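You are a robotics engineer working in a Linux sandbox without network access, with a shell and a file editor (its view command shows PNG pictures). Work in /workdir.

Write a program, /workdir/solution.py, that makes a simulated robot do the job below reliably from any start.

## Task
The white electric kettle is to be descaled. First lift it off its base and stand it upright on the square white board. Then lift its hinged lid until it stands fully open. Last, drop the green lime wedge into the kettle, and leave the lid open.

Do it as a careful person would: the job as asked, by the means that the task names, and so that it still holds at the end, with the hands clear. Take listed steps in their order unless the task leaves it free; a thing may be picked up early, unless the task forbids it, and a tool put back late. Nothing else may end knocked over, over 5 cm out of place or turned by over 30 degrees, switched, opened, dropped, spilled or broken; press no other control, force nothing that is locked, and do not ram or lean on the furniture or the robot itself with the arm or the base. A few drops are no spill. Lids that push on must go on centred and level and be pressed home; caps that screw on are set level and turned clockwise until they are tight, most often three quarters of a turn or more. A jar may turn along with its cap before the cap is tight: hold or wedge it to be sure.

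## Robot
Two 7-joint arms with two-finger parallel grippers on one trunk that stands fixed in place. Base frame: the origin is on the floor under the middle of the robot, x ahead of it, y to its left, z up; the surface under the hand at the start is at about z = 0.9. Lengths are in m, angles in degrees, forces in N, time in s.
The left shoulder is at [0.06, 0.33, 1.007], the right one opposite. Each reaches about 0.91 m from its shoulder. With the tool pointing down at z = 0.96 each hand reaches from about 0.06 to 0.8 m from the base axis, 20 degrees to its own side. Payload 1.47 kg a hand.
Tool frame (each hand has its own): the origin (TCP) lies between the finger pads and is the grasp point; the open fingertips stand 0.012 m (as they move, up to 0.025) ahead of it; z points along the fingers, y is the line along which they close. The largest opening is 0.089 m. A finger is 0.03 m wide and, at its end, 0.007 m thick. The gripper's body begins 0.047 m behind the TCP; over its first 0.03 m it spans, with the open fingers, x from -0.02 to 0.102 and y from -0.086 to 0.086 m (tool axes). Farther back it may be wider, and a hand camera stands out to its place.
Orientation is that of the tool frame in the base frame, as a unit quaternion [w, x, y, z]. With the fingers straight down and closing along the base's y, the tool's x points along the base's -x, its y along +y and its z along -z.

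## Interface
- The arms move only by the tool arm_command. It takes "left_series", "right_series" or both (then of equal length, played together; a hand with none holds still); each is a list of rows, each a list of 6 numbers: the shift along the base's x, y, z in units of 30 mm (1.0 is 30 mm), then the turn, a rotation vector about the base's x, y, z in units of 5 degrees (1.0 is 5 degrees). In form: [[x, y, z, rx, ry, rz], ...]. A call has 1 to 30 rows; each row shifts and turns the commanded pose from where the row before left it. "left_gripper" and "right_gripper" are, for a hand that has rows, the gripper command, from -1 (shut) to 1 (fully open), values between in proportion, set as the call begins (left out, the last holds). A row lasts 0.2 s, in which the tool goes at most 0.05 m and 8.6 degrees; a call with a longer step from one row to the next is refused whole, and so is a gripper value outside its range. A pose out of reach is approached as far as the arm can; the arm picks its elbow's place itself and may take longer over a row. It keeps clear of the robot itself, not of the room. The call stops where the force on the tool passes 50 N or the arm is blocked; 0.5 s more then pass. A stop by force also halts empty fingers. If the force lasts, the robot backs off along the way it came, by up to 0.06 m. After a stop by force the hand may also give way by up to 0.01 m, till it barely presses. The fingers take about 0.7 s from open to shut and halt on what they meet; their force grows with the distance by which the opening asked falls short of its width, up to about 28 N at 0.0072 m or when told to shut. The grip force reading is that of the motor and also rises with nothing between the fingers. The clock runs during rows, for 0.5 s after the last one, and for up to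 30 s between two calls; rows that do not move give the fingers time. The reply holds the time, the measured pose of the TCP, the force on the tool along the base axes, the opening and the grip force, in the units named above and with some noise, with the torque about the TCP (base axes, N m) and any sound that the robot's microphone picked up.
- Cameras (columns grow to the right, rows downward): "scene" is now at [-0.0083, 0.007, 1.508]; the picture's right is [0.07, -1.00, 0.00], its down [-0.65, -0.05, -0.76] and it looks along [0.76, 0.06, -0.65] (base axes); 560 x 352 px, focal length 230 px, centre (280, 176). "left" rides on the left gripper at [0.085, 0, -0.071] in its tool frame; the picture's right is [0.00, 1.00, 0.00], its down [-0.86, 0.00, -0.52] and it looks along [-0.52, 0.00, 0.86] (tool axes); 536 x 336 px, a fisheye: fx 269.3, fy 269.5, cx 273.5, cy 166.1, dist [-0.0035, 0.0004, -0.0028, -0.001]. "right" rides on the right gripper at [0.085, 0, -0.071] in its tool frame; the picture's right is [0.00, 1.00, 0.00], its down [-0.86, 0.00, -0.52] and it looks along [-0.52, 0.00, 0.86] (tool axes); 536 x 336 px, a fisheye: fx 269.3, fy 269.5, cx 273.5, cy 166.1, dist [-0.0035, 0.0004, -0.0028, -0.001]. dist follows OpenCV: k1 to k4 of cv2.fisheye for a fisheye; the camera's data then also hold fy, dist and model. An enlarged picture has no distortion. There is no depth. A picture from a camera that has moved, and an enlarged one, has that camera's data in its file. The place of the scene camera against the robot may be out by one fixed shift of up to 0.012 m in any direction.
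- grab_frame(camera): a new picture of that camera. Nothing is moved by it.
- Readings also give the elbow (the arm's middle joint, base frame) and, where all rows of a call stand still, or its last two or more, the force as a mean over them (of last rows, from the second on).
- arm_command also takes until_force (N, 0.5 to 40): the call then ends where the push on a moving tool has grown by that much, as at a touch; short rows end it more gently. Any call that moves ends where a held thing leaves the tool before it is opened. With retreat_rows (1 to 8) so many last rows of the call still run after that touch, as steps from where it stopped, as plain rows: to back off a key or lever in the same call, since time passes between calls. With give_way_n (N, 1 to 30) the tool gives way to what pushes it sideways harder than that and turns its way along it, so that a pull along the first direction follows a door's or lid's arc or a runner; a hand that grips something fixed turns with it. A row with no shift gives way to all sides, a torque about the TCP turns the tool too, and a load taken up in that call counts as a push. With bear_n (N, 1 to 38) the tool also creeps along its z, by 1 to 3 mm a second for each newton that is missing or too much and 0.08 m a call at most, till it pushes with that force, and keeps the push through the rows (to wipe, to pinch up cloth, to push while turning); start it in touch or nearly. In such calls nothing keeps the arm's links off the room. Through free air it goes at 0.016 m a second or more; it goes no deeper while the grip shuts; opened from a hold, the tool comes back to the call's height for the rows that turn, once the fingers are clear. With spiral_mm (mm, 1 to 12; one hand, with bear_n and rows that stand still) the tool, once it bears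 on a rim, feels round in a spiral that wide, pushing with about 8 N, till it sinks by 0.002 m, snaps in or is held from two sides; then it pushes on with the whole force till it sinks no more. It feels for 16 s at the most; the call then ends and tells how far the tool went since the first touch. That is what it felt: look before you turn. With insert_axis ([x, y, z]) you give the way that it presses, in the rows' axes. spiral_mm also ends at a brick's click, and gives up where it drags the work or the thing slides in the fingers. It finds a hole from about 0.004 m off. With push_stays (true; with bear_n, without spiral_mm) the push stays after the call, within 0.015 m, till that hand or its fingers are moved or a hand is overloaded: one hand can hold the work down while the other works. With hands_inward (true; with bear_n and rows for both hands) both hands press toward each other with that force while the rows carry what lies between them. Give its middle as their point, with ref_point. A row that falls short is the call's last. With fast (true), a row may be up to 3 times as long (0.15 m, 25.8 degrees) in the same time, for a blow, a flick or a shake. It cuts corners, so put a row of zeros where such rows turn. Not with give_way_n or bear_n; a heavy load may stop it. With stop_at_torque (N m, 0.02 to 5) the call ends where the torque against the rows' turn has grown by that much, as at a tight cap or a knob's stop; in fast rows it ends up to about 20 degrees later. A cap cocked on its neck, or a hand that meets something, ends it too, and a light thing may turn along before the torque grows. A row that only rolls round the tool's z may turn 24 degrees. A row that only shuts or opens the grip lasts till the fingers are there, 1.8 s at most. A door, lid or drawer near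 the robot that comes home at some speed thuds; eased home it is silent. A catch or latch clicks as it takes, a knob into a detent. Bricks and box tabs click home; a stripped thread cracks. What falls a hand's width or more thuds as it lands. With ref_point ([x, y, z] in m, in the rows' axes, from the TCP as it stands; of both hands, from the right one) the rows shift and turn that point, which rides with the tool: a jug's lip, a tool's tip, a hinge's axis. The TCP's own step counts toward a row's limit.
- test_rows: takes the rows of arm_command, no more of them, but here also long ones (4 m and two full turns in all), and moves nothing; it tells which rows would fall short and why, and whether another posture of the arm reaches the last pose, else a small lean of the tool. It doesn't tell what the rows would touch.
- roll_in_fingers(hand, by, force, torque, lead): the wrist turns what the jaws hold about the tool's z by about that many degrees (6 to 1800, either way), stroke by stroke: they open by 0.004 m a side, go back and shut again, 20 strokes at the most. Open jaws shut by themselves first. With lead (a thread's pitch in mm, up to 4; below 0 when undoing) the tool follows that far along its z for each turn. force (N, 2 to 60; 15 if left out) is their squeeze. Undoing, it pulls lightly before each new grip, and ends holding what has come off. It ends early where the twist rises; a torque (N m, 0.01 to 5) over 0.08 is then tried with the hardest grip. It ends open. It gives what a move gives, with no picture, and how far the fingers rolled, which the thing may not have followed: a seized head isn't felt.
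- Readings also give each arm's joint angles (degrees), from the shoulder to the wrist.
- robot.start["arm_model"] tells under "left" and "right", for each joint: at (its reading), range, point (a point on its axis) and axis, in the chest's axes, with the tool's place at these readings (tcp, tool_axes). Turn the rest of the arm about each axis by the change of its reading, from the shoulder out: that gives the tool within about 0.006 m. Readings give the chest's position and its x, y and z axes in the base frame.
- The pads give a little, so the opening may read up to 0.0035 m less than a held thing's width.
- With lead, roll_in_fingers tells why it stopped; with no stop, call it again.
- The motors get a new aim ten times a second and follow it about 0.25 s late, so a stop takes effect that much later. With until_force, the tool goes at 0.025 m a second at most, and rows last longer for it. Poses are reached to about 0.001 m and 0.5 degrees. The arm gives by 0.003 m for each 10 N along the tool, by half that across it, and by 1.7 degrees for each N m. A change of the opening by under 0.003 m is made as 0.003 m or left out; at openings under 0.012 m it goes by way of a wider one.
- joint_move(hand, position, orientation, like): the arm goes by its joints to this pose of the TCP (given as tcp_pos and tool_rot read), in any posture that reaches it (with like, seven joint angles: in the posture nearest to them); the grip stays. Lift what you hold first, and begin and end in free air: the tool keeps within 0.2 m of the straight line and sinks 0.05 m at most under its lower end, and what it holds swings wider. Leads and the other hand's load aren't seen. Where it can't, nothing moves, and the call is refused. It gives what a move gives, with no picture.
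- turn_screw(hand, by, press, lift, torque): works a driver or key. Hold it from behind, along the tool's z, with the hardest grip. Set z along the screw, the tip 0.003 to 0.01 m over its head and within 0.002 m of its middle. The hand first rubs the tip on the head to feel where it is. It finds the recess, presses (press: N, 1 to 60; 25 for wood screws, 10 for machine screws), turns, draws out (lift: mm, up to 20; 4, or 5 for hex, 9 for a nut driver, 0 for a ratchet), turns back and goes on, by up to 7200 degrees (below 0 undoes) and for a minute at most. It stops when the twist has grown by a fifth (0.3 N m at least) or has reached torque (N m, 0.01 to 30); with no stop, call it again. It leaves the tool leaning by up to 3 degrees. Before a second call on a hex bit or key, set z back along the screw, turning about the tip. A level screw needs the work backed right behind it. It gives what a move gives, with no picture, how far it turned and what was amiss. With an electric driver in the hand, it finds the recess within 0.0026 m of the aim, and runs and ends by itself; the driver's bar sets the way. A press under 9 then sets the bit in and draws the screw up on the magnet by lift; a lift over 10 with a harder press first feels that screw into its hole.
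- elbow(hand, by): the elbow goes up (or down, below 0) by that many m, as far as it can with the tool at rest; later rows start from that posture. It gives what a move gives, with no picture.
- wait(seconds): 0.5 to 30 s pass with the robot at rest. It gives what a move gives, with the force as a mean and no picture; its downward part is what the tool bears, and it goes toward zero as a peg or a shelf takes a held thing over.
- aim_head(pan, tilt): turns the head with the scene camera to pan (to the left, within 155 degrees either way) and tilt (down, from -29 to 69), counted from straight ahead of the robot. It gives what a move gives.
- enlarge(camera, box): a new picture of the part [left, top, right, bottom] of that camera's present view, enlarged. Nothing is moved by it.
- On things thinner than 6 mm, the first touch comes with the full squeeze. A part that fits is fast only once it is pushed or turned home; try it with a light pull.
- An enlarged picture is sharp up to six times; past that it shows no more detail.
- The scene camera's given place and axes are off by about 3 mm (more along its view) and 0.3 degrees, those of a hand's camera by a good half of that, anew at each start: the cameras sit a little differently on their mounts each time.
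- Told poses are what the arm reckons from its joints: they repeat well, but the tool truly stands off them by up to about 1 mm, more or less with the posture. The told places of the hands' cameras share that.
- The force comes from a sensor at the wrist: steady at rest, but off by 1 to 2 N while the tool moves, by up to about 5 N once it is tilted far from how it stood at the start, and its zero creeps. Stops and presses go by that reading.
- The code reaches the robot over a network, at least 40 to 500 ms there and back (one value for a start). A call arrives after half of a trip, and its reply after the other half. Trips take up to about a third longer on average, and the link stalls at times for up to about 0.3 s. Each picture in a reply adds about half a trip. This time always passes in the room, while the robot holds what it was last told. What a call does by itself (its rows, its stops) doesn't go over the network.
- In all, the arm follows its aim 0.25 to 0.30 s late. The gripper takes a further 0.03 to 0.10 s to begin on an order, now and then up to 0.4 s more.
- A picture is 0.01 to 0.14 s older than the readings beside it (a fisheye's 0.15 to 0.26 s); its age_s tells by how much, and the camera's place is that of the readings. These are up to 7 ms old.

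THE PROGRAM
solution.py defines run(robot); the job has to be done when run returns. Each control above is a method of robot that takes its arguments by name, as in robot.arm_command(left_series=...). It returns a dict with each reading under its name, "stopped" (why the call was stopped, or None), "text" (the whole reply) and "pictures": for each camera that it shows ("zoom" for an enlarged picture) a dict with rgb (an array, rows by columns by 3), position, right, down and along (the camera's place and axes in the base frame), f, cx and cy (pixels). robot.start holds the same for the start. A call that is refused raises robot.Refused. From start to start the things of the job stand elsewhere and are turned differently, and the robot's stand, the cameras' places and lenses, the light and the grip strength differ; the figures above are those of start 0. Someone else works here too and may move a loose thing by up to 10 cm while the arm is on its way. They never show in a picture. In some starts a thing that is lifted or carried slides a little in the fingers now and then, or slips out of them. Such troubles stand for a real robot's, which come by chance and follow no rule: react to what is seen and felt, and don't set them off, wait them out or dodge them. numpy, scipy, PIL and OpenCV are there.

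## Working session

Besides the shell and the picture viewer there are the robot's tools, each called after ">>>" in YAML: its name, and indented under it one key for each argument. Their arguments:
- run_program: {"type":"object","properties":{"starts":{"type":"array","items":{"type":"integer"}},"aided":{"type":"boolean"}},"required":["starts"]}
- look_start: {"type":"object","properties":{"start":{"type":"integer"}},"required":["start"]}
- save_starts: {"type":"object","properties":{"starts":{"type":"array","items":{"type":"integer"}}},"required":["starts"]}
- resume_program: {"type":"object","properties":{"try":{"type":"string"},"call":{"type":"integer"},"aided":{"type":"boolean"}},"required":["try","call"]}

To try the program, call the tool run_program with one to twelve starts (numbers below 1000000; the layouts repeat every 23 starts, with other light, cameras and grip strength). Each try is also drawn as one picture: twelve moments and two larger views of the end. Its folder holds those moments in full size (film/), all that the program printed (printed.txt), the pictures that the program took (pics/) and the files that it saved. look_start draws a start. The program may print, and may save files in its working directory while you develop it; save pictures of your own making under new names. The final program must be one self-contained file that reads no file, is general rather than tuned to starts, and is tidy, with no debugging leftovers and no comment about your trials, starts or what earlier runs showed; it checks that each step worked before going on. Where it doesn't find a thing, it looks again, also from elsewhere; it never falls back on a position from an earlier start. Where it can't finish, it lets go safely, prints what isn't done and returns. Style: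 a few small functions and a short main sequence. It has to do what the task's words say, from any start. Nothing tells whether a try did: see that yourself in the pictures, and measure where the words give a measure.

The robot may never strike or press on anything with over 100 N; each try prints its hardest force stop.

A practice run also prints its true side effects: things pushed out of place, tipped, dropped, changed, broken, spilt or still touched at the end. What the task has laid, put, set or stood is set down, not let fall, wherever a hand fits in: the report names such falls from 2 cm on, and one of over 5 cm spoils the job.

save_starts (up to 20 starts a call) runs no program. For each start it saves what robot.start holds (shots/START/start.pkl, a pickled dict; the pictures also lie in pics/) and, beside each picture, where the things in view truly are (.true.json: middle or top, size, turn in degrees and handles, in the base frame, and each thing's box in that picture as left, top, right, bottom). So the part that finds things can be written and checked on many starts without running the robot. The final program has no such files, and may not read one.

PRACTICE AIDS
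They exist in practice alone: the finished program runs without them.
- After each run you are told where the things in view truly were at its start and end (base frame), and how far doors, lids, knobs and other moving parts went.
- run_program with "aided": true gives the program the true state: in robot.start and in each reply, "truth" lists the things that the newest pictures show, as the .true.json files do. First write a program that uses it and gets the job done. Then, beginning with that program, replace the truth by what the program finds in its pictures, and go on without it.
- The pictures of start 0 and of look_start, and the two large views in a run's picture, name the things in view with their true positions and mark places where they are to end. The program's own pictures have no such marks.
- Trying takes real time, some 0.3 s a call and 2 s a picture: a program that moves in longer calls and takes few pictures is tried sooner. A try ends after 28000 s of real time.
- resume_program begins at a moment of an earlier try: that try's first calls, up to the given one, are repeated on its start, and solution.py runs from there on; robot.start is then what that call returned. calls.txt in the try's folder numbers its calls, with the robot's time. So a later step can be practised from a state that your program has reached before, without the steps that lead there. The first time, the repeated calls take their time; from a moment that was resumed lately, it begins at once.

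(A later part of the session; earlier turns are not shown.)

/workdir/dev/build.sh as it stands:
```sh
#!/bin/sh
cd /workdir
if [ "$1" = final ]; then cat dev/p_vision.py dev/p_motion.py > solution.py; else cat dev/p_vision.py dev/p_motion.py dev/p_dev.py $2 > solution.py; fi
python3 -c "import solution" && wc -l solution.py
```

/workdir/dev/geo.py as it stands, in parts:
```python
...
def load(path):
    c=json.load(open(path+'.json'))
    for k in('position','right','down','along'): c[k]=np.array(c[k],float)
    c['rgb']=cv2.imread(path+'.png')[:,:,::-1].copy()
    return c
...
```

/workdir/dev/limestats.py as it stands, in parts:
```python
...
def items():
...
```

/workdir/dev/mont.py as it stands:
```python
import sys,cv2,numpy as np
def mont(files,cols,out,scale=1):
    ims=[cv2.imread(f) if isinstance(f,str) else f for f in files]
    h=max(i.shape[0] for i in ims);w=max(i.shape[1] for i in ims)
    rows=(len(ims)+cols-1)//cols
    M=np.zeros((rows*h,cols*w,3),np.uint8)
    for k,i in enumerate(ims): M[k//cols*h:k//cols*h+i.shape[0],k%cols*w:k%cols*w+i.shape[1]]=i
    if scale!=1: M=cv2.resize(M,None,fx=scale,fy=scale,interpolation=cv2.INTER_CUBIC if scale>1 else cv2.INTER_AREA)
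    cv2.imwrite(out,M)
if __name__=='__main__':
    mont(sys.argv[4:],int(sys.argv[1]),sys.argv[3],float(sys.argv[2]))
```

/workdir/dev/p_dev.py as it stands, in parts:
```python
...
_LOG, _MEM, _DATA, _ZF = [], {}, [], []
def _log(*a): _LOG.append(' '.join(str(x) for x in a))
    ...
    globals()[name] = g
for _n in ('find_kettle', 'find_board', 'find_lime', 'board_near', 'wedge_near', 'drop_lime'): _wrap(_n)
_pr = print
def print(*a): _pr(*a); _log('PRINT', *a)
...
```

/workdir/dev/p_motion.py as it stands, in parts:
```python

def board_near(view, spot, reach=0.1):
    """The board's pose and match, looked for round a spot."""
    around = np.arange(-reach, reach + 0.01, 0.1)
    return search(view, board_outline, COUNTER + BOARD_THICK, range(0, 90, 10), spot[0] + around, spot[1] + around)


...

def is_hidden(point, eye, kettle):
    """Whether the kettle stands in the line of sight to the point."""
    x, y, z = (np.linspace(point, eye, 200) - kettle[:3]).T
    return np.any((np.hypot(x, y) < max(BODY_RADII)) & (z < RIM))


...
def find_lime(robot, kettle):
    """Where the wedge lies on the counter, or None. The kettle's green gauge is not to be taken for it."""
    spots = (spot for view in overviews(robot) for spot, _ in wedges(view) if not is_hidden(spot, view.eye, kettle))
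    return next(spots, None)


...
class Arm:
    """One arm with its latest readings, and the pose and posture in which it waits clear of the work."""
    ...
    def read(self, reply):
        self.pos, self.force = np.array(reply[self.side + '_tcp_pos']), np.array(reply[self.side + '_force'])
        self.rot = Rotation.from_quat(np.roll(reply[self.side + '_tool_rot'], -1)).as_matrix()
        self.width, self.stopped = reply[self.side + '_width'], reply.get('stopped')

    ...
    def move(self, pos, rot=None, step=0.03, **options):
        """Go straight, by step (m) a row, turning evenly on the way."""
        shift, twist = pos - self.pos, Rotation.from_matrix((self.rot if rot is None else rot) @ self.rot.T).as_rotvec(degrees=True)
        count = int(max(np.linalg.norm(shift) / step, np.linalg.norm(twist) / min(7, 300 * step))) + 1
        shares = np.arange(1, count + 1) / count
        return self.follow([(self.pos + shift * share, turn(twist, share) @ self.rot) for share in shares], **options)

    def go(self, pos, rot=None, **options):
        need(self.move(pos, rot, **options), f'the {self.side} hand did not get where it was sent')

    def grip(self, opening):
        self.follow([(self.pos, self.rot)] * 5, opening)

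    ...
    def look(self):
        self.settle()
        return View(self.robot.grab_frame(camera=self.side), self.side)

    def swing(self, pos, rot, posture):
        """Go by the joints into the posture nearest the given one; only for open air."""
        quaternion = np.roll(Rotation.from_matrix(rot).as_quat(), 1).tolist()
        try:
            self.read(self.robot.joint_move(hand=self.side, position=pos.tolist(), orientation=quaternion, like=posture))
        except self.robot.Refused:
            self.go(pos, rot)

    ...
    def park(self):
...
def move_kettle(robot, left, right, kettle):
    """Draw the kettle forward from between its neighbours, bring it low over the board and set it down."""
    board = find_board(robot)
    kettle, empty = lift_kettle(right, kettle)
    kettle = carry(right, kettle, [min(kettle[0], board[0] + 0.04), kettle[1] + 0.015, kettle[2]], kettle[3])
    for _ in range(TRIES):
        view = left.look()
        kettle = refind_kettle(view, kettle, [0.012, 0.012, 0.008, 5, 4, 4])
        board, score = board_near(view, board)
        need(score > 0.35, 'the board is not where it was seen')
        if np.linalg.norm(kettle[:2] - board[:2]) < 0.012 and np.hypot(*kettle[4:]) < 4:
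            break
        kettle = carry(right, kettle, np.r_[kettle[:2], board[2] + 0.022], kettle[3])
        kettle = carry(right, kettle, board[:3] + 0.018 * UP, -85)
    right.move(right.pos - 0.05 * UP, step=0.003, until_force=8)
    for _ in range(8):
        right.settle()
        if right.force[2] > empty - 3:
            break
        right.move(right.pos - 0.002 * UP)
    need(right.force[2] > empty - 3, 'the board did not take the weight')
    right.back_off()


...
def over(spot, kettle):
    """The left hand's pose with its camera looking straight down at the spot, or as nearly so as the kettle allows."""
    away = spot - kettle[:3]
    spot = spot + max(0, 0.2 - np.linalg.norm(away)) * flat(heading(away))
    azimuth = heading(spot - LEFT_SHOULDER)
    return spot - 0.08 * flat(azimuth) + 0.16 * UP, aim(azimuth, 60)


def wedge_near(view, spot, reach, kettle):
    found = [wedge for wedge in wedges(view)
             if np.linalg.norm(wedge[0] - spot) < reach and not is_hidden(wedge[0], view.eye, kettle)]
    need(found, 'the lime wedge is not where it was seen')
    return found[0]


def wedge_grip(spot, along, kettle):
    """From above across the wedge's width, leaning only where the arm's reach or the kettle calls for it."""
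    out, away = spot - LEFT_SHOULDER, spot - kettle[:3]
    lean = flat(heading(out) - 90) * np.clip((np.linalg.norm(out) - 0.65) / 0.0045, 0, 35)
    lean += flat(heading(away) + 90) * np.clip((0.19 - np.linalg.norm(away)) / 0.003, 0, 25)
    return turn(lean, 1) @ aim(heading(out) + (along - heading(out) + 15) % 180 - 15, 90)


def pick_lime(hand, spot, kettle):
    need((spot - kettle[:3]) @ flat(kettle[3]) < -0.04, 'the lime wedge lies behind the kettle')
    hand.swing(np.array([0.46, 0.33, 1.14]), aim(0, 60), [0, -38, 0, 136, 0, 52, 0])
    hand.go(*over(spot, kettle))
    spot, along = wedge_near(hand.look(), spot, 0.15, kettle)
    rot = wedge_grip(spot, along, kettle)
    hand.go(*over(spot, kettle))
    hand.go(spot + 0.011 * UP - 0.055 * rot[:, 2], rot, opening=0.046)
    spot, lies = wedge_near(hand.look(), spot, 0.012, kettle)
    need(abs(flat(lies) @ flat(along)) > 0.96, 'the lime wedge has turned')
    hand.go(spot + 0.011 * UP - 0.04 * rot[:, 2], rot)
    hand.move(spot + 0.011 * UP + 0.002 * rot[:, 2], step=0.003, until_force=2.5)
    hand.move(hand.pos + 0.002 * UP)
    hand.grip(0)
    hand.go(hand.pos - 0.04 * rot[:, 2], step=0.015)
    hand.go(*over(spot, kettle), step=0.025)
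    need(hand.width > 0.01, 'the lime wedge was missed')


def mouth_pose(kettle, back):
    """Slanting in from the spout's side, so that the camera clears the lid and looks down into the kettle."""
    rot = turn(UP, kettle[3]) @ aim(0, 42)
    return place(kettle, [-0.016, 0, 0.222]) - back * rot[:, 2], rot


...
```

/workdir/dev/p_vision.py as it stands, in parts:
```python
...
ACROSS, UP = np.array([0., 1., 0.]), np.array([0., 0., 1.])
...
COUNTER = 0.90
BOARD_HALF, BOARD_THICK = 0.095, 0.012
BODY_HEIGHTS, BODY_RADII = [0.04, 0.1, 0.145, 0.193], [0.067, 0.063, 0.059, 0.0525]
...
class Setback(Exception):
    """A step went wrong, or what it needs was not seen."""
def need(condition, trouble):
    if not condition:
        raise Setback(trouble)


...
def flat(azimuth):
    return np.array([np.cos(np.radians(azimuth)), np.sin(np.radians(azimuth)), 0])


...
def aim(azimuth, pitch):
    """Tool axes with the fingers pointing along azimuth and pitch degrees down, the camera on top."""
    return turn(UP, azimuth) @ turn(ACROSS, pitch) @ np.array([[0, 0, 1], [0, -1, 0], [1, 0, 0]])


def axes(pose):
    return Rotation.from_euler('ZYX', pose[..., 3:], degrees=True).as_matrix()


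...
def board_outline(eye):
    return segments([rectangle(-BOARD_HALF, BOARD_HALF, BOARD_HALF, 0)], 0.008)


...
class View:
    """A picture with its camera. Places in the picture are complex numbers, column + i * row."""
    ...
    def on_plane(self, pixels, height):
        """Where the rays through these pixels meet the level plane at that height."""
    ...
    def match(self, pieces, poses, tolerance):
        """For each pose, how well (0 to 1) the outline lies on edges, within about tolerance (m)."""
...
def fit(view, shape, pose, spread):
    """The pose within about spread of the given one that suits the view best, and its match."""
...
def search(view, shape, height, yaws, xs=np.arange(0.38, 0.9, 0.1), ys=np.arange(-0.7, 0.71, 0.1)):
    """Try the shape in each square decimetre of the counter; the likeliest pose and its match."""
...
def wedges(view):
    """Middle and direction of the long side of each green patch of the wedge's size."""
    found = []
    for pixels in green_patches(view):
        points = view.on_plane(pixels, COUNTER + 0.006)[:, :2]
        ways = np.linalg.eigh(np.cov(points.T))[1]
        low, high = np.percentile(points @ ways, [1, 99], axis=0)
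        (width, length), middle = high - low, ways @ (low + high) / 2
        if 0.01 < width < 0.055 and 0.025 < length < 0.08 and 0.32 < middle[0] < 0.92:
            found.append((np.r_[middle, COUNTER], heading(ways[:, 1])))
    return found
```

```bash
cd /workdir && python3 - <<'E'
p=open('dev/p_motion.py').read()
old=p[p.index("    spot, lies = wedge_near(hand.look(), spot, 0.012, kettle)"):p.index("    hand.go(spot + 0.011 * UP - 0.04 * rot[:, 2], rot)")]
p=p.replace(old,'''    seen, lies = wedge_near(hand.look(), spot, 0.02, kettle)
    need(abs(flat(lies) @ flat(along)) > 0.96, 'the lime wedge has turned')
    spot = spot + flat(along + 90) * (flat(along + 90) @ (seen - spot))
''')
open('dev/p_motion.py','w').write(p)
v=open('dev/p_vision.py').read()
v=v.replace("view.on_plane(pixels, COUNTER + 0.006)","view.on_plane(pixels, COUNTER + 0.009)")
open('dev/p_vision.py','w').write(v)
E
cat > dev/x_grip.py <<'E'

def _job(robot):
    hand = Arm(robot, 'left', np.array([0.30, 0.32, 1.28]), aim(-65, 18), [-34, -44, -16, 128, 62, 112, -92])
    hand.park()
    kettle = np.array([0.8, -0.3, 0.9, -90, 0, 0])
    spot = find_lime(robot, kettle)
    hand.swing(np.array([0.46, 0.33, 1.14]), aim(0, 60), [0, -38, 0, 136, 0, 52, 0])
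    for variant in ['across full', 'ends full', 'across soft', 'ends soft'] * 2:
        hand.go(*over(spot, kettle), opening=0.089)
        spot, along = wedge_near(hand.look(), spot, 0.25, kettle)
        hand.go(*over(spot, kettle))
        spot, along = wedge_near(hand.look(), spot, 0.25, kettle)
        rot = wedge_grip(spot, along + (90 if 'ends' in variant else 0), kettle)
        hand.go(spot + 0.011 * UP - 0.04 * rot[:, 2], rot, opening=0.074 if 'ends' in variant else 0.046)
        hand.move(spot + 0.011 * UP + 0.002 * rot[:, 2], step=0.003, until_force=2.5)
        hand.move(hand.pos + (0.003 if 'ends' in variant else 0.002) * UP)
        hand.grip(0)
        w = [hand.width]; t0 = dict(_MEM['lime wedge'])
        if 'soft' in variant:
            hand.grip(hand.width + 0.0005); w.append(hand.width)
        L = robot.wait(seconds=0.5); f = L['left_finger_force']; low = hand.pos
        for d in ([0, 0, 0.04], [0, 0, 0.06], [0, -0.08, 0.06], [0, 0, 0.06], [0.04, 0.04, 0.06], [0, 0, 0.1], [0, -0.08, 0.06], [0, 0, 0.03]):
            hand.move(low + d, step=0.02); w.append(hand.width)
            if hand.stopped: w.append('STOP')
        hand.look(); t1 = _MEM['lime wedge']; rel = (np.array(t1['centre']) - hand.pos - (np.array(t0['centre']) - low)) @ rot
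        _pr(variant, f, np.round([x * 1000 for x in w if x != 'STOP'], 1), 'STOP' in w, 'shift', (rel * 1000).round(), 'tilt', t0['tilt'], t1['tilt'], 't', L['time_s'])
        hand.move(low + 0.001 * UP, step=0.004, until_force=3)
        hand.grip(hand.width + 0.02)
        hand.move(hand.pos + 0.05 * UP)
E
dev/build.sh dev dev/x_grip.py
```

```text
681 solution.py
```

>>> run_program:
  starts: [24,12,27]
  aided: true

```text
start 24: the program ran to its end; ended at 336 s after 203 calls; force stops 0; side effects: none; picture: runs/013_start24/film.png
truly, at the start (base frame, m): electric kettle middle [0.804, -0.318, 1.017], turned -117.0 degrees; pineapple board middle [0.43, -0.03, 0.906], turned -90.0 degrees; kettle lid middle [0.815, -0.299, 1.116], turned to -0.0 degrees (shut 0.0, open 85.0); lime wedge middle [0.493, 0.392, 0.911], turned 176.0 degrees; urn spigot middle [0.585, 0.006, 1.08], turned to 0.0 degrees (shut 0.0, open 60.0); urn lid middle [0.715, -0.095, 1.285], turned -128.0 degrees
truly, at the end (base frame, m): electric kettle middle [0.804, -0.318, 1.017], turned -117.0 degrees; pineapple board middle [0.43, -0.03, 0.906], turned -90.0 degrees; kettle lid middle [0.815, -0.299, 1.116], turned to -0.0 degrees (shut 0.0, open 85.0); lime wedge middle [0.487, 0.345, 0.911], turned -169.0 degrees; urn spigot middle [0.585, 0.006, 1.08], turned to 0.0 degrees (shut 0.0, open 60.0)
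truly, parts that move: kettle lid turns from 0 (shut) to 85 (open) degrees: -0 at the start, -0 to -0 on the way, -0 at the end; urn spigot turns from 0 (shut) to 60 (open) degrees: 0 at the start, 0 to 0 on the way, 0 at the end; urn switch turns from -12 (shut) to 12 (open) degrees: -12 at the start, -12 to -12 on the way, -12 at the end
across full 27.7 [21.9 21.9 21.9 21.9 21.6 21.6 21.6 21.6 21.6] False shift [ 1. -2.  0.] tilt 0 1 t 30.9
ends full 26.9 [47.9 47.9 47.9 47.9 47.9 47.9 47.9 47.9 47.9] False shift [-1. -2.  0.] tilt 0 0 t 70.3
across soft 1.5 [21.9 23.1 22.4 22.4 22.4 22.4 22.4 22.4 22.4 22.4] False shift [-1. -3. 31.] tilt 0 0 t 111.4
ends soft 3.2 [47.9 50.  50.  50.  50.  50.  50.  50.  50.  50. ] False shift [-0. -0.  0.] tilt 0 0 t 153.2
across full 27.8 [21.9 21.9 21.9 21.9 21.9 21.6 21.6 21.6 21.6] False shift [-0. -3.  0.] tilt 0 0 t 192.2
ends full 26.9 [47.9 47.9 47.9 47.9 47.9 47.6 47.6 47.6 46.7] False shift [ 1. -0.  2.] tilt 0 4 t 231.8
across soft 2.9 [21.6 22.8 22.8 22.8 22.8 22.8 22.8 22.8 22.8 22.8] False shift [ 1. -3.  0.] tilt 0 0 t 273.1
ends soft 3.3 [47.9 50.  50.  50.  50.  50.  50.  50.  48.5 48.5] True shift [-56.  -6.  30.] tilt 0 0 t 315.1

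start 12: the program ran to its end; ended at 296 s after 203 calls; force stops 0; side effects: none; picture: runs/013_start12/film.png
truly, at the start (base frame, m): electric kettle middle [0.804, -0.318, 1.017], turned -117.0 degrees; pineapple board middle [0.43, -0.03, 0.906], turned -90.0 degrees; kettle lid middle [0.815, -0.299, 1.116], turned to -0.0 degrees (shut 0.0, open 85.0); lime wedge middle [0.387, 0.171, 0.911], turned -93.0 degrees; urn spigot middle [0.585, 0.006, 1.08], turned to 0.0 degrees (shut 0.0, open 60.0); urn lid middle [0.715, -0.095, 1.285], turned -128.0 degrees
truly, at the end (base frame, m): electric kettle middle [0.804, -0.318, 1.017], turned -117.0 degrees; pineapple board middle [0.466, -0.09, 0.906], turned -87.0 degrees; kettle lid middle [0.815, -0.299, 1.116], turned to -0.0 degrees (shut 0.0, open 85.0); lime wedge middle [0.39, 0.105, 0.911], turned -90.0 degrees; urn spigot middle [0.585, 0.006, 1.08], turned to 0.0 degrees (shut 0.0, open 60.0); urn switch middle [0.616, -0.104, 0.972], turned to -12.0 degrees (shut -12.0, open 12.0); coffee urn middle [0.683, -0.07, 1.095], turned -128.0 degrees; wooden trivet middle [0.715, -0.095, 0.914], turned -128.0 degrees
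truly, parts that move: kettle lid turns from 0 (shut) to 85 (open) degrees: -0 at the start, -0 to -0 on the way, -0 at the end; urn spigot turns from 0 (shut) to 60 (open) degrees: 0 at the start, 0 to 0 on the way, 0 at the end; urn switch turns from -12 (shut) to 12 (open) degrees: -12 at the start, -12 to -12 on the way, -12 at the end
across full 21.2 [21.6 21.6 21.6 21.6 21.2 21.2 21.2 21.2 21.2] False shift [-0. -2.  0.] tilt 0 3 t 27.9
ends full 19.9 [48.4 48.4 48.4 47.6 47.6 47.6 47.6 47.6 47.6] False shift [0. 1. 1.] tilt 0 5 t 62.9
across soft 1.6 [22.  23.1 23.1 23.1 23.1 23.1 23.1 23.1 23.1 23.1] False shift [ 1. -1.  0.] tilt 0 0 t 99.1
ends soft 3.0 [48.4 50.4 50.4 50.4 50.1 50.1 50.1 50.1 50.1 50.1] False shift [1. 1. 1.] tilt 0 0 t 136.1
across full 20.9 [21.6 21.6 21.6 21.6 21.6 21.6 21.6 20.4 20.4] False shift [-0. -3.  2.] tilt 0 6 t 169.8
ends full 20.2 [48.4 48.4 47.6 47.6 47.6 47.6 47.6 47.2 47.2] False shift [-1.  2.  2.] tilt 0 8 t 204.2
across soft 2.8 [21.6 32.  23.1 23.1 23.1 23.1 23.1 23.1 23.1 23.1] False shift [ 0. -1.  0.] tilt 0 0 t 241.1
ends soft 2.7 [48.4 51.2 50.4 50.4 50.4 50.4 50.1 50.1 48.4 48.4] True shift [ 8. 56. 30.] tilt 0 0 t 278.4

start 27: the program ran to its end; ended at 329 s after 203 calls; force stops 0; side effects: none; picture: runs/013_start27/film.png
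truly, at the start (base frame, m): electric kettle middle [0.804, -0.318, 1.017], turned -117.0 degrees; pineapple board middle [0.43, -0.03, 0.906], turned -90.0 degrees; kettle lid middle [0.815, -0.299, 1.116], turned to -0.0 degrees (shut 0.0, open 85.0); lime wedge middle [0.487, 0.333, 0.911], turned -146.0 degrees; urn spigot middle [0.585, 0.006, 1.08], turned to 0.0 degrees (shut 0.0, open 60.0); urn lid middle [0.715, -0.095, 1.285], turned -128.0 degrees
truly, at the end (base frame, m): electric kettle middle [0.804, -0.318, 1.017], turned -117.0 degrees; pineapple board middle [0.43, -0.03, 0.906], turned -90.0 degrees; kettle lid middle [0.815, -0.299, 1.116], turned to -0.0 degrees (shut 0.0, open 85.0); lime wedge middle [0.511, 0.352, 0.906], turned -137.0 degrees; urn spigot middle [0.585, 0.006, 1.08], turned to 0.0 degrees (shut 0.0, open 60.0)
truly, parts that move: kettle lid turns from 0 (shut) to 85 (open) degrees: -0 at the start, -0 to -0 on the way, -0 at the end; urn spigot turns from 0 (shut) to 60 (open) degrees: 0 at the start, 0 to 0 on the way, 0 at the end; urn switch turns from -12 (shut) to 12 (open) degrees: -12 at the start, -12 to -12 on the way, -12 at the end
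across full 28.3 [22.1 22.1 22.1 22.1 21.1 21.1 21.1 21.1 21.1] False shift [ 0. -2. -0.] tilt 0 3 t 27.8
ends full 27.5 [48.  48.  48.  47.7 47.7 47.7 47.7 47.7 47.7] False shift [-0.  3.  1.] tilt 0 2 t 66.6
across soft 0.4 [22.1 23.2 22.7 22.7 22.7 22.7 22.7 22.7 22.7 22.7] False shift [-1. -1. 30.] tilt 0 0 t 107.0
ends soft 3.8 [48.  52.  49.9 49.9 49.9 49.9 49.9 49.9 49.9 49.9] False shift [-1.  1. -0.] tilt 0 0 t 150.4
across full 28.0 [22.1 22.1 22.1 22.1 22.1 22.1 22.1 22.1 21.6] False shift [ 0. -2.  0.] tilt 0 3 t 188.3
ends full 26.6 [48.  48.  48.  48.  48.  48.  48.  47.7 46.7] False shift [1. 1. 2.] tilt 0 9 t 226.9
across soft 3.6 [21.1 22.1 22.7 22.7 22.7 22.7 21.1 21.1 21.1 21.1] True shift [22. -0. 35.] tilt 0 118 t 267.6
ends soft 3.2 [48.  57.9 49.9 49.9 49.9 49.9 49.9 49.9 49.9 49.9] False shift [ 0.  1. -0.] tilt 118 118 t 309.1
```

```bash
cd /workdir && python3 - <<'E'
import pickle,cv2,sys,numpy as np
sys.path.insert(0,'dev')
from mont import mont
from scipy.spatial.transform import Rotation
ims=[]
for run in ('011_start12','012_start27','010_start20','012_start36','012_start18','012_start31'):
    D=pickle.load(open(f'runs/{run}/data.pkl','rb'))
    idx=[i for i,d in enumerate(D) if d[0]=='drop_lime'][0]
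    im=D[idx][2]['rgb'][:,:,::-1][140:310,205:340].astype(np.float32)
    im=np.clip(255*(im/255)**0.7,0,255).astype(np.uint8)
    ims.append(im); c=D[idx][2]; A=np.array([c['right'],c['down'],c['along']]); T=np.array([[0,1,0],[-0.86,0,-0.52],[-0.52,0,0.86]])
    print(run,((np.array(D[idx][3]['lime wedge']['centre'])-c['position'])@A.T@T+[0.085,0,-0.071]).round(4), D[idx][3]['lime wedge']['tilt'])
mont(ims,6,'dev/m1.png',2.1)
E
```

```text
011_start12 [-0.0017 -0.0006  0.024 ] 49
012_start27 [-0.0046 -0.001   0.0153] 48
010_start20 [-0.0052 -0.0027  0.02  ] 51
012_start36 [-0.0012 -0.0018  0.0143] 48
012_start18 [-0.0018  0.0007  0.0167] 48
012_start31 [-0.0007 -0.0013  0.0171] 48
```

View /workdir/dev/m1.png

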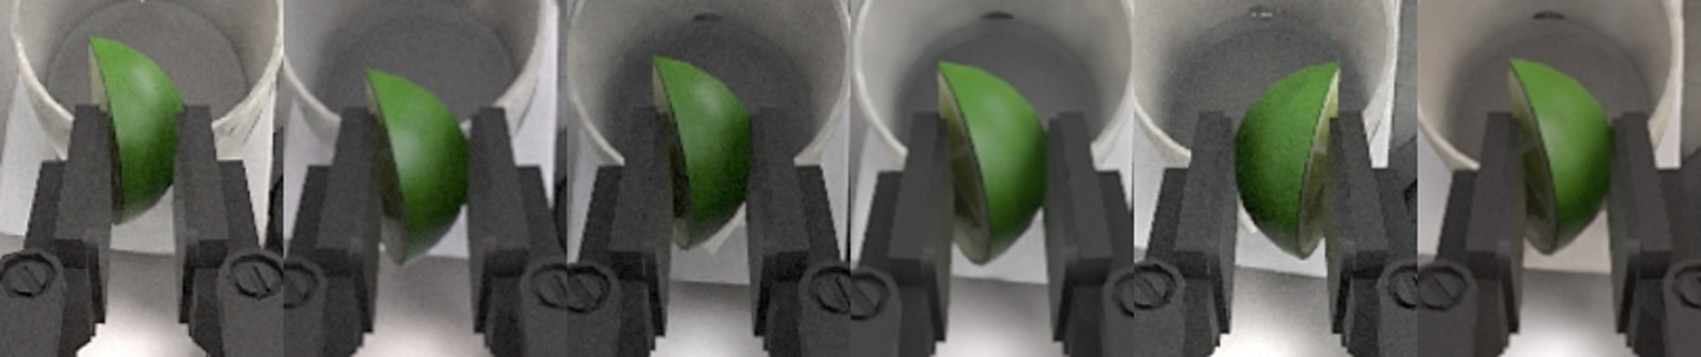

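```bash
cd /workdir && cat > dev/t_board.py <<'E'
import pickle,glob,sys,numpy as np,cv2,time
from multiprocessing import Pool
exec(open('dev/p_vision.py').read()+open('dev/p_motion.py').read())
np.set_printoptions(precision=3,suppress=True,linewidth=200)
def one(f):
    out=[]; D=pickle.load(open(f,'rb')); n=0
    for i,(t,cam,c,T) in enumerate(D):
        if cam!='zoom' and t!='move_kettle': continue
        if t=='find_kettle':
            if T['electric kettle']['centre'][0]>0.7: continue
            n+=1
            if n>3: continue
        v=View({'pictures':{'z':c}},'z'); B=np.array(T['pineapple board']['centre']); K=T['electric kettle']; k=np.array(K['centre'])-0.0255*flat(K['yaw'])
        rng=np.random.default_rng(i); r=[]
        for off in (0.008,0.03):
            s=(k if t=='find_kettle' else B)+off*flat(rng.uniform(0,360))
            if t=='find_kettle' and np.linalg.norm((k-B)[:2])>0.1: continue
            t0=time.time(); b,sc=board_near(v,s,0 if t=='find_kettle' else 0.1); r.append((np.linalg.norm((b[:3]-B)[:2]),sc,time.time()-t0))
        if r: out.append((f[5:-9],i,t,np.array(r)))
    return out
if __name__=='__main__':
    R=sum(Pool(8).map(one,sorted(glob.glob('runs/01[012]*/data.pkl'))),[])
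    for t in('find_kettle','move_kettle'):
        A=np.array([r[3] for r in R if r[2]==t]); print(t,len(A),'err',np.percentile(A[...,0],[50,90,99,100]),'score',np.percentile(A[...,1],[0,1,10,50]),'time',A[...,2].mean())
    for r in R:
        if r[3][:,0].max()>0.017 or r[3][:,1].min()<0.42: print(*r[:3],r[3][:,:2].ravel())
E
nproc; OMP_NUM_THREADS=1 python3 dev/t_board.py
```

```text
2
find_kettle 74 err [0.008 0.014 0.017 0.017] score [0.447 0.449 0.473 0.533] time 0.8286218079360755
move_kettle 64 err [0.004 0.006 0.007 0.007] score [0.458 0.461 0.516 0.574] time 1.2404316775500774
```

```bash
cd /workdir && python3 - <<'E'
import pickle,numpy as np,cv2,time
exec(open('dev/p_vision.py').read()+open('dev/p_motion.py').read())
np.set_printoptions(precision=3,suppress=True,linewidth=200)
D=pickle.load(open('runs/012_start29/data.pkl','rb'))
v=View({'pictures':{'z':D[12][2]}},'z'); k=np.array([0.4051,-0.0399,0.914])
print(board_near(v,k,0))
shifts = np.array([[x, y, 0, 0, 0, 0] for x, y in itertools.product(np.arange(-3, 4) / 70, repeat=2)])
poses=shifts+[k[0],k[1],0.912,0,0,0]; print(v.match(board_outline(0),poses,0.006).reshape(7,7))
print(fit(v,board_outline,np.r_[k[:2],0.912,0,0,0],[0.008,0.008,0,5,0,0]))
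bad=[0,0]
for dx in np.arange(-0.012,0.013,0.003):
  for dy in np.arange(-0.012,0.013,0.003):
    b,s=board_near(v,k+[dx,dy,0],0); bad[0]+=s<0.45
    r=max((fit(v,board_outline,np.r_[k[0]+dx,k[1]+dy,0.912,yaw,0,0],[0.012,0.012,0,8,0,0]) for yaw in range(7,97,15)),key=lambda i:i[1]); bad[1]+=r[1]<0.45
print(bad)
E
```

```text
(array([ 0.434, -0.03 ,  0.912,  0.581,  0.   ,  0.   ]), np.float64(0.3638261338725003))
[[-0.248 -0.189 -0.29  -0.192 -0.094 -0.246 -0.293]
 [-0.303 -0.215 -0.317 -0.179 -0.024 -0.206 -0.25 ]
 [-0.072  0.045 -0.072  0.074  0.288  0.036 -0.028]
 [ 0.108  0.215  0.071  0.218  0.468  0.197  0.115]
 [ 0.089  0.187 -0.004  0.111  0.361  0.11   0.047]
 [ 0.201  0.326  0.125  0.247  0.496  0.238  0.153]
 [ 0.2    0.324  0.104  0.224  0.455  0.216  0.119]]
(array([ 0.398, -0.03 ,  0.912,  0.912,  0.   ,  0.   ]), np.float64(0.5248949393206767))
[np.int64(23), np.int64(0)]
```

```bash
cd /workdir && python3 - <<'E'
p=open('dev/p_motion.py').read()
old=p[p.index('def board_near'):p.index('def is_hidden')]
p=p.replace(old,'''def refind_board(view, board):
    """The board where it was, or wherever near it has been moved to."""
    around = np.array([-0.1, 0, 0.1])
    fits = (fit(view, board_outline, board, [0.01, 0.01, 0, 3, 0, 0]),
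            search(view, board_outline, board[2], range(0, 90, 10), board[0] + around, board[1] + around))
    board, score = max(fits, key=lambda item: item[1])
    need(score > 0.35, 'the board is not where it was seen')
    return board


def is_on_board(view, kettle):
    """Whether the kettle is upright with its whole foot on the board."""
    fits = [fit(view, board_outline, [*kettle[:2], COUNTER + BOARD_THICK, yaw, 0, 0], [0.012, 0.012, 0, 8, 0, 0])
            for yaw in range(0, 90, 15)]
    board, score = max(fits, key=lambda item: item[1])
    offset = (kettle[:3] - board[:3]) @ axes(board)
    return score > 0.38 and np.abs(offset[:2]).max() < BOARD_HALF - max(BODY_RADII) and np.hypot(*kettle[4:]) < 5


''')
p=p.replace('''        board, score = board_near(view, board)
        need(score > 0.35, 'the board is not where it was seen')
''','''        board = refind_board(view, board)
''')
open('dev/p_motion.py','w').write(p)
d=open('dev/p_dev.py').read()
d=d.replace("'board_near'","'refind_board', 'is_on_board'")
open('dev/p_dev.py','w').write(d)
E
cat > dev/t_board.py <<'E'
import pickle,glob,sys,numpy as np,cv2,time
from multiprocessing import Pool
exec(open('dev/p_vision.py').read()+open('dev/p_motion.py').read())
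np.set_printoptions(precision=3,suppress=True,linewidth=200)
def one(f):
    out=[]; D=pickle.load(open(f,'rb')); n=0; m=0
    for i,(t,cam,c,T) in enumerate(D):
        if cam!='zoom' and t!='move_kettle': continue
        v=View({'pictures':{'z':c}},'z'); B=np.array(T['pineapple board']['centre']); K=T['electric kettle']; k=np.array(K['centre'])-0.0255*flat(K['yaw'])
        rng=np.random.default_rng(i)
        if t=='find_kettle':
            n+=1
            if n>3 or np.linalg.norm((k-B)[:2])>0.1: 
                if n==1: out.append(('off',not is_on_board(v,np.r_[k,0,0,0]),f,i))
                continue
            out.append(('on',is_on_board(v,np.r_[k+0.006*flat(rng.uniform(0,360)),0,0,0]),f,i))
            out.append(('shifted',not is_on_board(v,np.r_[B+rng.uniform(0.06,0.11)*flat(rng.uniform(0,360)),0,0,0]),f,i))
        else:
            m+=1
            if m>2: continue
            try: b=refind_board(v,np.r_[(B+rng.uniform(0.04,0.11)*flat(rng.uniform(0,360)))[:2],0.912,rng.uniform(-15,15),0,0]); ok=np.linalg.norm((b[:3]-B)[:2])<0.01
            except Setback: ok=False
            out.append(('moved',ok,f,i))
    return out
if __name__=='__main__':
    R=sum(Pool(2).map(one,sorted(glob.glob('runs/01[012]*/data.pkl'))),[])
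    for t in('on','off','shifted','moved'): print(t,sum(r[1] for r in R if r[0]==t),sum(1 for r in R if r[0]==t),[r[2:] for r in R if r[0]==t and not r[1]])
E
OMP_NUM_THREADS=1 python3 dev/t_board.py
```

```text
on 49 49 []
off 25 25 []
shifted 49 49 []
moved 50 50 []
```

```bash
cd /workdir && cat > dev/x_fault.py <<'E'

_PLAN = {(0.496, 0.486): ('K', 0, 0.17, 'drop', 0.1), (0.493, 0.392): ('K', 0, 0.45, 'drop', 0.0), (0.497, 0.494): ('K', 2, 0.5, 'put', (0.0, 0.125, 0)),
         (0.535, 0.481): ('K', 0, 0.01, 'put', (0.01, 0.13, 90)), (0.487, 0.333): ('K', 0, 0.33, 'put', (0.1, 0.11, 45)), (0.403, 0.369): ('K', 2, 0.25, 'drop', 0.04)}
_N = {'carry': 0, 'lime': 0}
def _plan():
    if 'plan' not in _N: _N['plan'] = min(_PLAN.items(), key=lambda kv: np.linalg.norm(np.subtract(kv[0], _MEM['lime wedge']['centre'][:2])))[1]
    return _N['plan']
_carry = carry
def carry(hand, kettle, spot, yaw, *a):
    n = _N['carry']; _N['carry'] += 1
    if n == _plan()[1]:
        s = _plan()[2]
        kettle = _carry(hand, kettle, kettle[:3] + s * (np.array(spot) - kettle[:3]), kettle[3] + s * ((yaw - kettle[3] + 180) % 360 - 180), *a)
        _log('FAULT kettle slips'); hand.grip(0.036); hand.grip(0); View(hand.robot.grab_frame(camera='scene'), 'scene')
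    return _carry(hand, kettle, spot, yaw, *a)
_pick = pick_lime
def pick_lime(hand, spot, kettle):
    _plan(); _pick(hand, spot, kettle); _N['lime'] += 1
    if _N['lime'] > 1: return
    kind, arg = _plan()[3:]
    if kind == 'drop':
        pos, rot = mouth_pose(kettle, 0.08); hand.go(pos - 0.1 * flat(kettle[3]), rot); hand.go(pos - arg * flat(kettle[3]), rot)
        _log('FAULT lime drops'); hand.grip(0.04); hand.grip(0); hand.go(pos - 0.1 * flat(kettle[3]), rot)
    else:
        spot = np.r_[kettle[:2] + arg[:2], COUNTER]; rot = wedge_grip(spot, arg[2], kettle)
        hand.go(*over(spot, kettle)); hand.go(spot + 0.011 * UP - 0.055 * rot[:, 2], rot); hand.move(spot + 0.02 * UP, step=0.004, until_force=3)
        _log('FAULT lime put'); hand.grip(0.04); hand.go(hand.pos - 0.05 * rot[:, 2]); hand.go(*over(spot, kettle))
    raise Setback('injected')
E
dev/build.sh dev dev/x_fault.py
```

```text
686 solution.py
```

>>> run_program:
  starts: [0,1,2,3,4,5]
  aided: true

```text
start 0: the program ran to its end; ended at 374 s after 254 calls; force stops 0; side effects: lime wedge on the floor; picture: runs/014_start0/film.png
truly, at the start (base frame, m): electric kettle middle [0.804, -0.318, 1.017], turned -117.0 degrees; pineapple board middle [0.43, -0.03, 0.906], turned -90.0 degrees; kettle lid middle [0.815, -0.299, 1.116], turned to -0.0 degrees (shut 0.0, open 85.0); lime wedge middle [0.496, 0.486, 0.911], turned -144.0 degrees; urn spigot middle [0.585, 0.006, 1.08], turned to 0.0 degrees (shut 0.0, open 60.0); urn lid middle [0.715, -0.095, 1.285], turned -128.0 degrees
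truly, at the end (base frame, m): electric kettle middle [0.412, -0.053, 1.011], turned -97.0 degrees; pineapple board middle [0.43, -0.03, 0.906], turned -90.0 degrees; kettle lid middle [0.41, -0.069, 1.16], turned to 84.2 degrees (shut 0.0, open 85.0); blender lid middle [0.753, -0.497, 1.267], turned -98.0 degrees; blender dial middle [0.671, -0.458, 0.974], turned to 0.0 degrees (shut 0.0, open 90.0); blender jar middle [0.749, -0.521, 1.139], turned -98.0 degrees; blender rotor middle [0.753, -0.497, 1.052], turned to -0.0 degrees (shut 0.0, open 360.0)
truly, parts that move: kettle lid turns from 0 (shut) to 85 (open) degrees: -0 at the start, -0 to 85 on the way, 84.2 at the end; urn spigot turns from 0 (shut) to 60 (open) degrees: 0 at the start, 0 to 0 on the way, 0 at the end; blender dial turns from 0 (shut) to 90 (open) degrees: 0 at the start, 0 to 0 on the way, 0 at the end; blender rotor turns from 0 (shut) to 360 (open) degrees: 0 at the start, 0 to 0 on the way, -0 at the end; kettle switch turns from 0 (shut) to 14 (open) degrees: 0 at the start, 0 to 0 on the way, 0 at the end; urn switch turns from -12 (shut) to 12 (open) degrees: -12 at the start, -12 to -12 on the way, -12 at the end
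Setback: the kettle is not where it was seen
Setback: injected
Setback: the lime wedge was not seen
Setback: the lime wedge was not seen
Setback: the lime wedge was not seen
Setback: the lime wedge was not seen
Setback: the lime wedge was not seen
Setback: the lime wedge was not seen
Setback: the lime wedge was not seen
Not done: lime wedge in the kettle

start 1: the program ran to its end; ended at 371 s after 261 calls; force stops 0; side effects: lime wedge on the floor; picture: runs/014_start1/film.png
truly, at the start (base frame, m): electric kettle middle [0.804, -0.318, 1.017], turned -117.0 degrees; pineapple board middle [0.43, -0.03, 0.906], turned -90.0 degrees; kettle lid middle [0.815, -0.299, 1.116], turned to -0.0 degrees (shut 0.0, open 85.0); lime wedge middle [0.493, 0.392, 0.911], turned 176.0 degrees; urn spigot middle [0.585, 0.006, 1.08], turned to 0.0 degrees (shut 0.0, open 60.0); urn lid middle [0.715, -0.095, 1.285], turned -128.0 degrees
truly, at the end (base frame, m): electric kettle middle [0.422, -0.053, 1.011], turned -82.0 degrees; pineapple board middle [0.43, -0.03, 0.906], turned -90.0 degrees; kettle lid middle [0.425, -0.069, 1.16], turned to 84.3 degrees (shut 0.0, open 85.0); blender lid middle [0.753, -0.496, 1.267], turned -98.0 degrees; blender dial middle [0.671, -0.457, 0.974], turned to 0.0 degrees (shut 0.0, open 90.0); blender jar middle [0.749, -0.52, 1.139], turned -98.0 degrees; blender rotor middle [0.753, -0.496, 1.052], turned to 0.0 degrees (shut 0.0, open 360.0)
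truly, parts that move: kettle lid turns from 0 (shut) to 85 (open) degrees: -0 at the start, -0 to 85 on the way, 84.3 at the end; urn spigot turns from 0 (shut) to 60 (open) degrees: 0 at the start, 0 to 0 on the way, 0 at the end; blender dial turns from 0 (shut) to 90 (open) degrees: 0 at the start, 0 to 0 on the way, 0 at the end; blender rotor turns from 0 (shut) to 360 (open) degrees: 0 at the start, 0 to 0 on the way, 0 at the end; kettle switch turns from 0 (shut) to 14 (open) degrees: 0 at the start, 0 to 0 on the way, 0 at the end; urn switch turns from -12 (shut) to 12 (open) degrees: -12 at the start, -12 to -12 on the way, -12 at the end
Setback: injected
Setback: the lime wedge was not seen
Setback: the lime wedge was not seen
Setback: the lime wedge was not seen
Setback: the lime wedge was not seen
Setback: the lime wedge was not seen
Setback: the lime wedge was not seen
Setback: the lime wedge was not seen
Not done: lime wedge in the kettle

start 2: the program ran to its end; ended at 504 s after 307 calls; force stops 0; side effects: none; picture: runs/014_start2/film.png
truly, at the start (base frame, m): electric kettle middle [0.804, -0.318, 1.017], turned -117.0 degrees; pineapple board middle [0.43, -0.03, 0.906], turned -90.0 degrees; kettle lid middle [0.815, -0.299, 1.116], turned to -0.0 degrees (shut 0.0, open 85.0); lime wedge middle [0.497, 0.494, 0.911], turned 158.0 degrees; urn spigot middle [0.585, 0.006, 1.08], turned to 0.0 degrees (shut 0.0, open 60.0); urn lid middle [0.715, -0.095, 1.285], turned -128.0 degrees
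truly, at the end (base frame, m): electric kettle middle [0.423, -0.053, 1.011], turned -84.0 degrees; pineapple board middle [0.43, -0.03, 0.906], turned -90.0 degrees; kettle lid middle [0.425, -0.069, 1.16], turned to 84.2 degrees (shut 0.0, open 85.0); lime wedge middle [0.412, 0.104, 0.911], turned 20.0 degrees; blender lid middle [0.753, -0.496, 1.267], turned -98.0 degrees; blender dial middle [0.671, -0.457, 0.974], turned to 0.0 degrees (shut 0.0, open 90.0); blender jar middle [0.749, -0.52, 1.139], turned -98.0 degrees; blender rotor middle [0.753, -0.496, 1.052], turned to 0.0 degrees (shut 0.0, open 360.0)
truly, parts that move: kettle lid turns from 0 (shut) to 85 (open) degrees: -0 at the start, -0 to 85 on the way, 84.2 at the end; urn spigot turns from 0 (shut) to 60 (open) degrees: 0 at the start, 0 to 0 on the way, 0 at the end; blender dial turns from 0 (shut) to 90 (open) degrees: 0 at the start, 0 to 0 on the way, 0 at the end; blender rotor turns from 0 (shut) to 360 (open) degrees: 0 at the start, 0 to 0 on the way, 0 at the end; kettle switch turns from 0 (shut) to 14 (open) degrees: 0 at the start, 0 to 0 on the way, 0 at the end; urn switch turns from -12 (shut) to 12 (open) degrees: -12 at the start, -12 to -12 on the way, -12 at the end
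Setback: injected
Setback: the left hand did not get where it was sent
Setback: the left hand did not get where it was sent
Setback: the left hand did not get where it was sent
Setback: the left hand did not get where it was sent
Setback: the left hand did not get where it was sent
Setback: the left hand did not get where it was sent
Setback: the left hand did not get where it was sent
Not done: lime wedge in the kettle

start 3: the program ran to its end; ended at 568 s after 327 calls; force stops 0; side effects: none; picture: runs/014_start3/film.png
truly, at the start (base frame, m): electric kettle middle [0.854, -0.318, 1.017], turned -117.0 degrees; pineapple board middle [0.48, -0.03, 0.906], turned -90.0 degrees; kettle lid middle [0.865, -0.299, 1.116], turned to -0.0 degrees (shut 0.0, open 85.0); lime wedge middle [0.535, 0.481, 0.911], turned -10.0 degrees; urn spigot middle [0.635, 0.006, 1.08], turned to 0.0 degrees (shut 0.0, open 60.0)
truly, at the end (base frame, m): electric kettle middle [0.489, -0.064, 1.011], turned -83.0 degrees; pineapple board middle [0.48, -0.03, 0.906], turned -90.0 degrees; kettle lid middle [0.491, -0.08, 1.16], turned to 84.4 degrees (shut 0.0, open 85.0); lime wedge middle [0.497, 0.088, 0.916], turned -91.0 degrees
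truly, parts that move: kettle lid turns from 0 (shut) to 85 (open) degrees: -0 at the start, -0 to 85 on the way, 84.4 at the end; urn spigot turns from 0 (shut) to 60 (open) degrees: 0 at the start, 0 to 0 on the way, 0 at the end; blender rotor turns from 0 (shut) to 360 (open) degrees: 0 at the start, 0 to 0 on the way, -0 at the end; blender dial turns from 0 (shut) to 90 (open) degrees: 0 at the start, 0 to 0 on the way, 0 at the end; kettle switch turns from 0 (shut) to 14 (open) degrees: 0 at the start, 0 to 0 on the way, 0 at the end; urn switch turns from -12 (shut) to 12 (open) degrees: -12 at the start, -12 to -12 on the way, -12 at the end
Setback: the kettle is not where it was seen
Setback: the kettle is not where it was seen
Setback: the kettle is not where it was seen
Setback: the kettle is not where it was seen
Setback: the kettle is not where it was seen
Setback: the kettle is not where it was seen
Setback: the kettle is not where it was seen
Setback: injected
Not done: lime wedge in the kettle

start 4: the program ran to its end; ended at 313 s after 185 calls; force stops 0; side effects: none; picture: runs/014_start4/film.png
truly, at the start (base frame, m): electric kettle middle [0.804, -0.318, 1.017], turned -117.0 degrees; pineapple board middle [0.43, -0.03, 0.906], turned -90.0 degrees; kettle lid middle [0.815, -0.299, 1.116], turned to -0.0 degrees (shut 0.0, open 85.0); lime wedge middle [0.487, 0.333, 0.911], turned -146.0 degrees; urn spigot middle [0.585, 0.006, 1.08], turned to 0.0 degrees (shut 0.0, open 60.0); urn lid middle [0.715, -0.095, 1.285], turned -128.0 degrees
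truly, at the end (base frame, m): electric kettle middle [0.431, -0.056, 1.011], turned -81.0 degrees; pineapple board middle [0.429, -0.029, 0.906], turned -89.0 degrees; kettle lid middle [0.434, -0.073, 1.16], turned to 85.0 degrees (shut 0.0, open 85.0); blender lid middle [0.753, -0.496, 1.267], turned -98.0 degrees; blender dial middle [0.671, -0.457, 0.974], turned to 0.0 degrees (shut 0.0, open 90.0); blender jar middle [0.749, -0.52, 1.139], turned -98.0 degrees; blender rotor middle [0.753, -0.496, 1.052], turned to 0.0 degrees (shut 0.0, open 360.0)
truly, parts that move: kettle lid turns from 0 (shut) to 85 (open) degrees: -0 at the start, -0 to 85 on the way, 85 at the end; urn spigot turns from 0 (shut) to 60 (open) degrees: 0 at the start, 0 to 0 on the way, 0 at the end; blender dial turns from 0 (shut) to 90 (open) degrees: 0 at the start, 0 to 0 on the way, 0 at the end; blender rotor turns from 0 (shut) to 360 (open) degrees: 0 at the start, 0 to 0 on the way, 0 at the end; kettle switch turns from 0 (shut) to 14 (open) degrees: 0 at the start, 0 to 0 on the way, 0 at the end; urn switch turns from -12 (shut) to 12 (open) degrees: -12 at the start, -12 to -12 on the way, -12 at the end
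Setback: injected
Setback: the left hand did not get where it was sent
Done.

start 5: the program ran to its end; ended at 359 s after 170 calls; force stops 0; side effects: pineapple board was pushed out of place; picture: runs/014_start5/film.png
truly, at the start (base frame, m): electric kettle middle [0.804, -0.318, 1.017], turned -117.0 degrees; pineapple board middle [0.43, -0.03, 0.906], turned -90.0 degrees; kettle lid middle [0.815, -0.299, 1.116], turned to -0.0 degrees (shut 0.0, open 85.0); lime wedge middle [0.403, 0.369, 0.911], turned -158.0 degrees; urn spigot middle [0.585, 0.006, 1.08], turned to 0.0 degrees (shut 0.0, open 60.0); urn lid middle [0.715, -0.095, 1.285], turned -128.0 degrees
truly, at the end (base frame, m): electric kettle middle [0.399, 0.087, 1.011], turned -89.0 degrees; pineapple board middle [0.39, 0.109, 0.906], turned -78.0 degrees; kettle lid middle [0.399, 0.112, 1.109], turned to -0.0 degrees (shut 0.0, open 85.0); lime wedge middle [0.403, 0.369, 0.911], turned -158.0 degrees; blender lid middle [0.753, -0.496, 1.267], turned -98.0 degrees; blender dial middle [0.671, -0.457, 0.974], turned to 0.0 degrees (shut 0.0, open 90.0); blender jar middle [0.749, -0.52, 1.139], turned -98.0 degrees; blender rotor middle [0.753, -0.496, 1.052], turned to 0.0 degrees (shut 0.0, open 360.0)
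truly, parts that move: kettle lid turns from 0 (shut) to 85 (open) degrees: -0 at the start, -0 to -0 on the way, -0 at the end; urn spigot turns from 0 (shut) to 60 (open) degrees: 0 at the start, 0 to 0 on the way, 0 at the end; blender dial turns from 0 (shut) to 90 (open) degrees: 0 at the start, 0 to 0 on the way, 0 at the end; blender rotor turns from 0 (shut) to 360 (open) degrees: 0 at the start, 0 to 0 on the way, 0 at the end; kettle switch turns from 0 (shut) to 14 (open) degrees: 0 at the start, 0 to 0 on the way, 0 at the end; urn switch turns from -12 (shut) to 12 (open) degrees: -12 at the start, -12 to -12 on the way, -12 at the end
Setback: the right hand did not get where it was sent
Setback: the right hand did not get where it was sent
Setback: the right hand did not get where it was sent
Setback: the right hand did not get where it was sent
Setback: the right hand did not get where it was sent
Setback: the right hand did not get where it was sent
Setback: the right hand did not get where it was sent
Setback: the right hand did not get where it was sent
Setback: the right hand did not get where it was sent
Not done: lid fully open, lime wedge in the kettle
```

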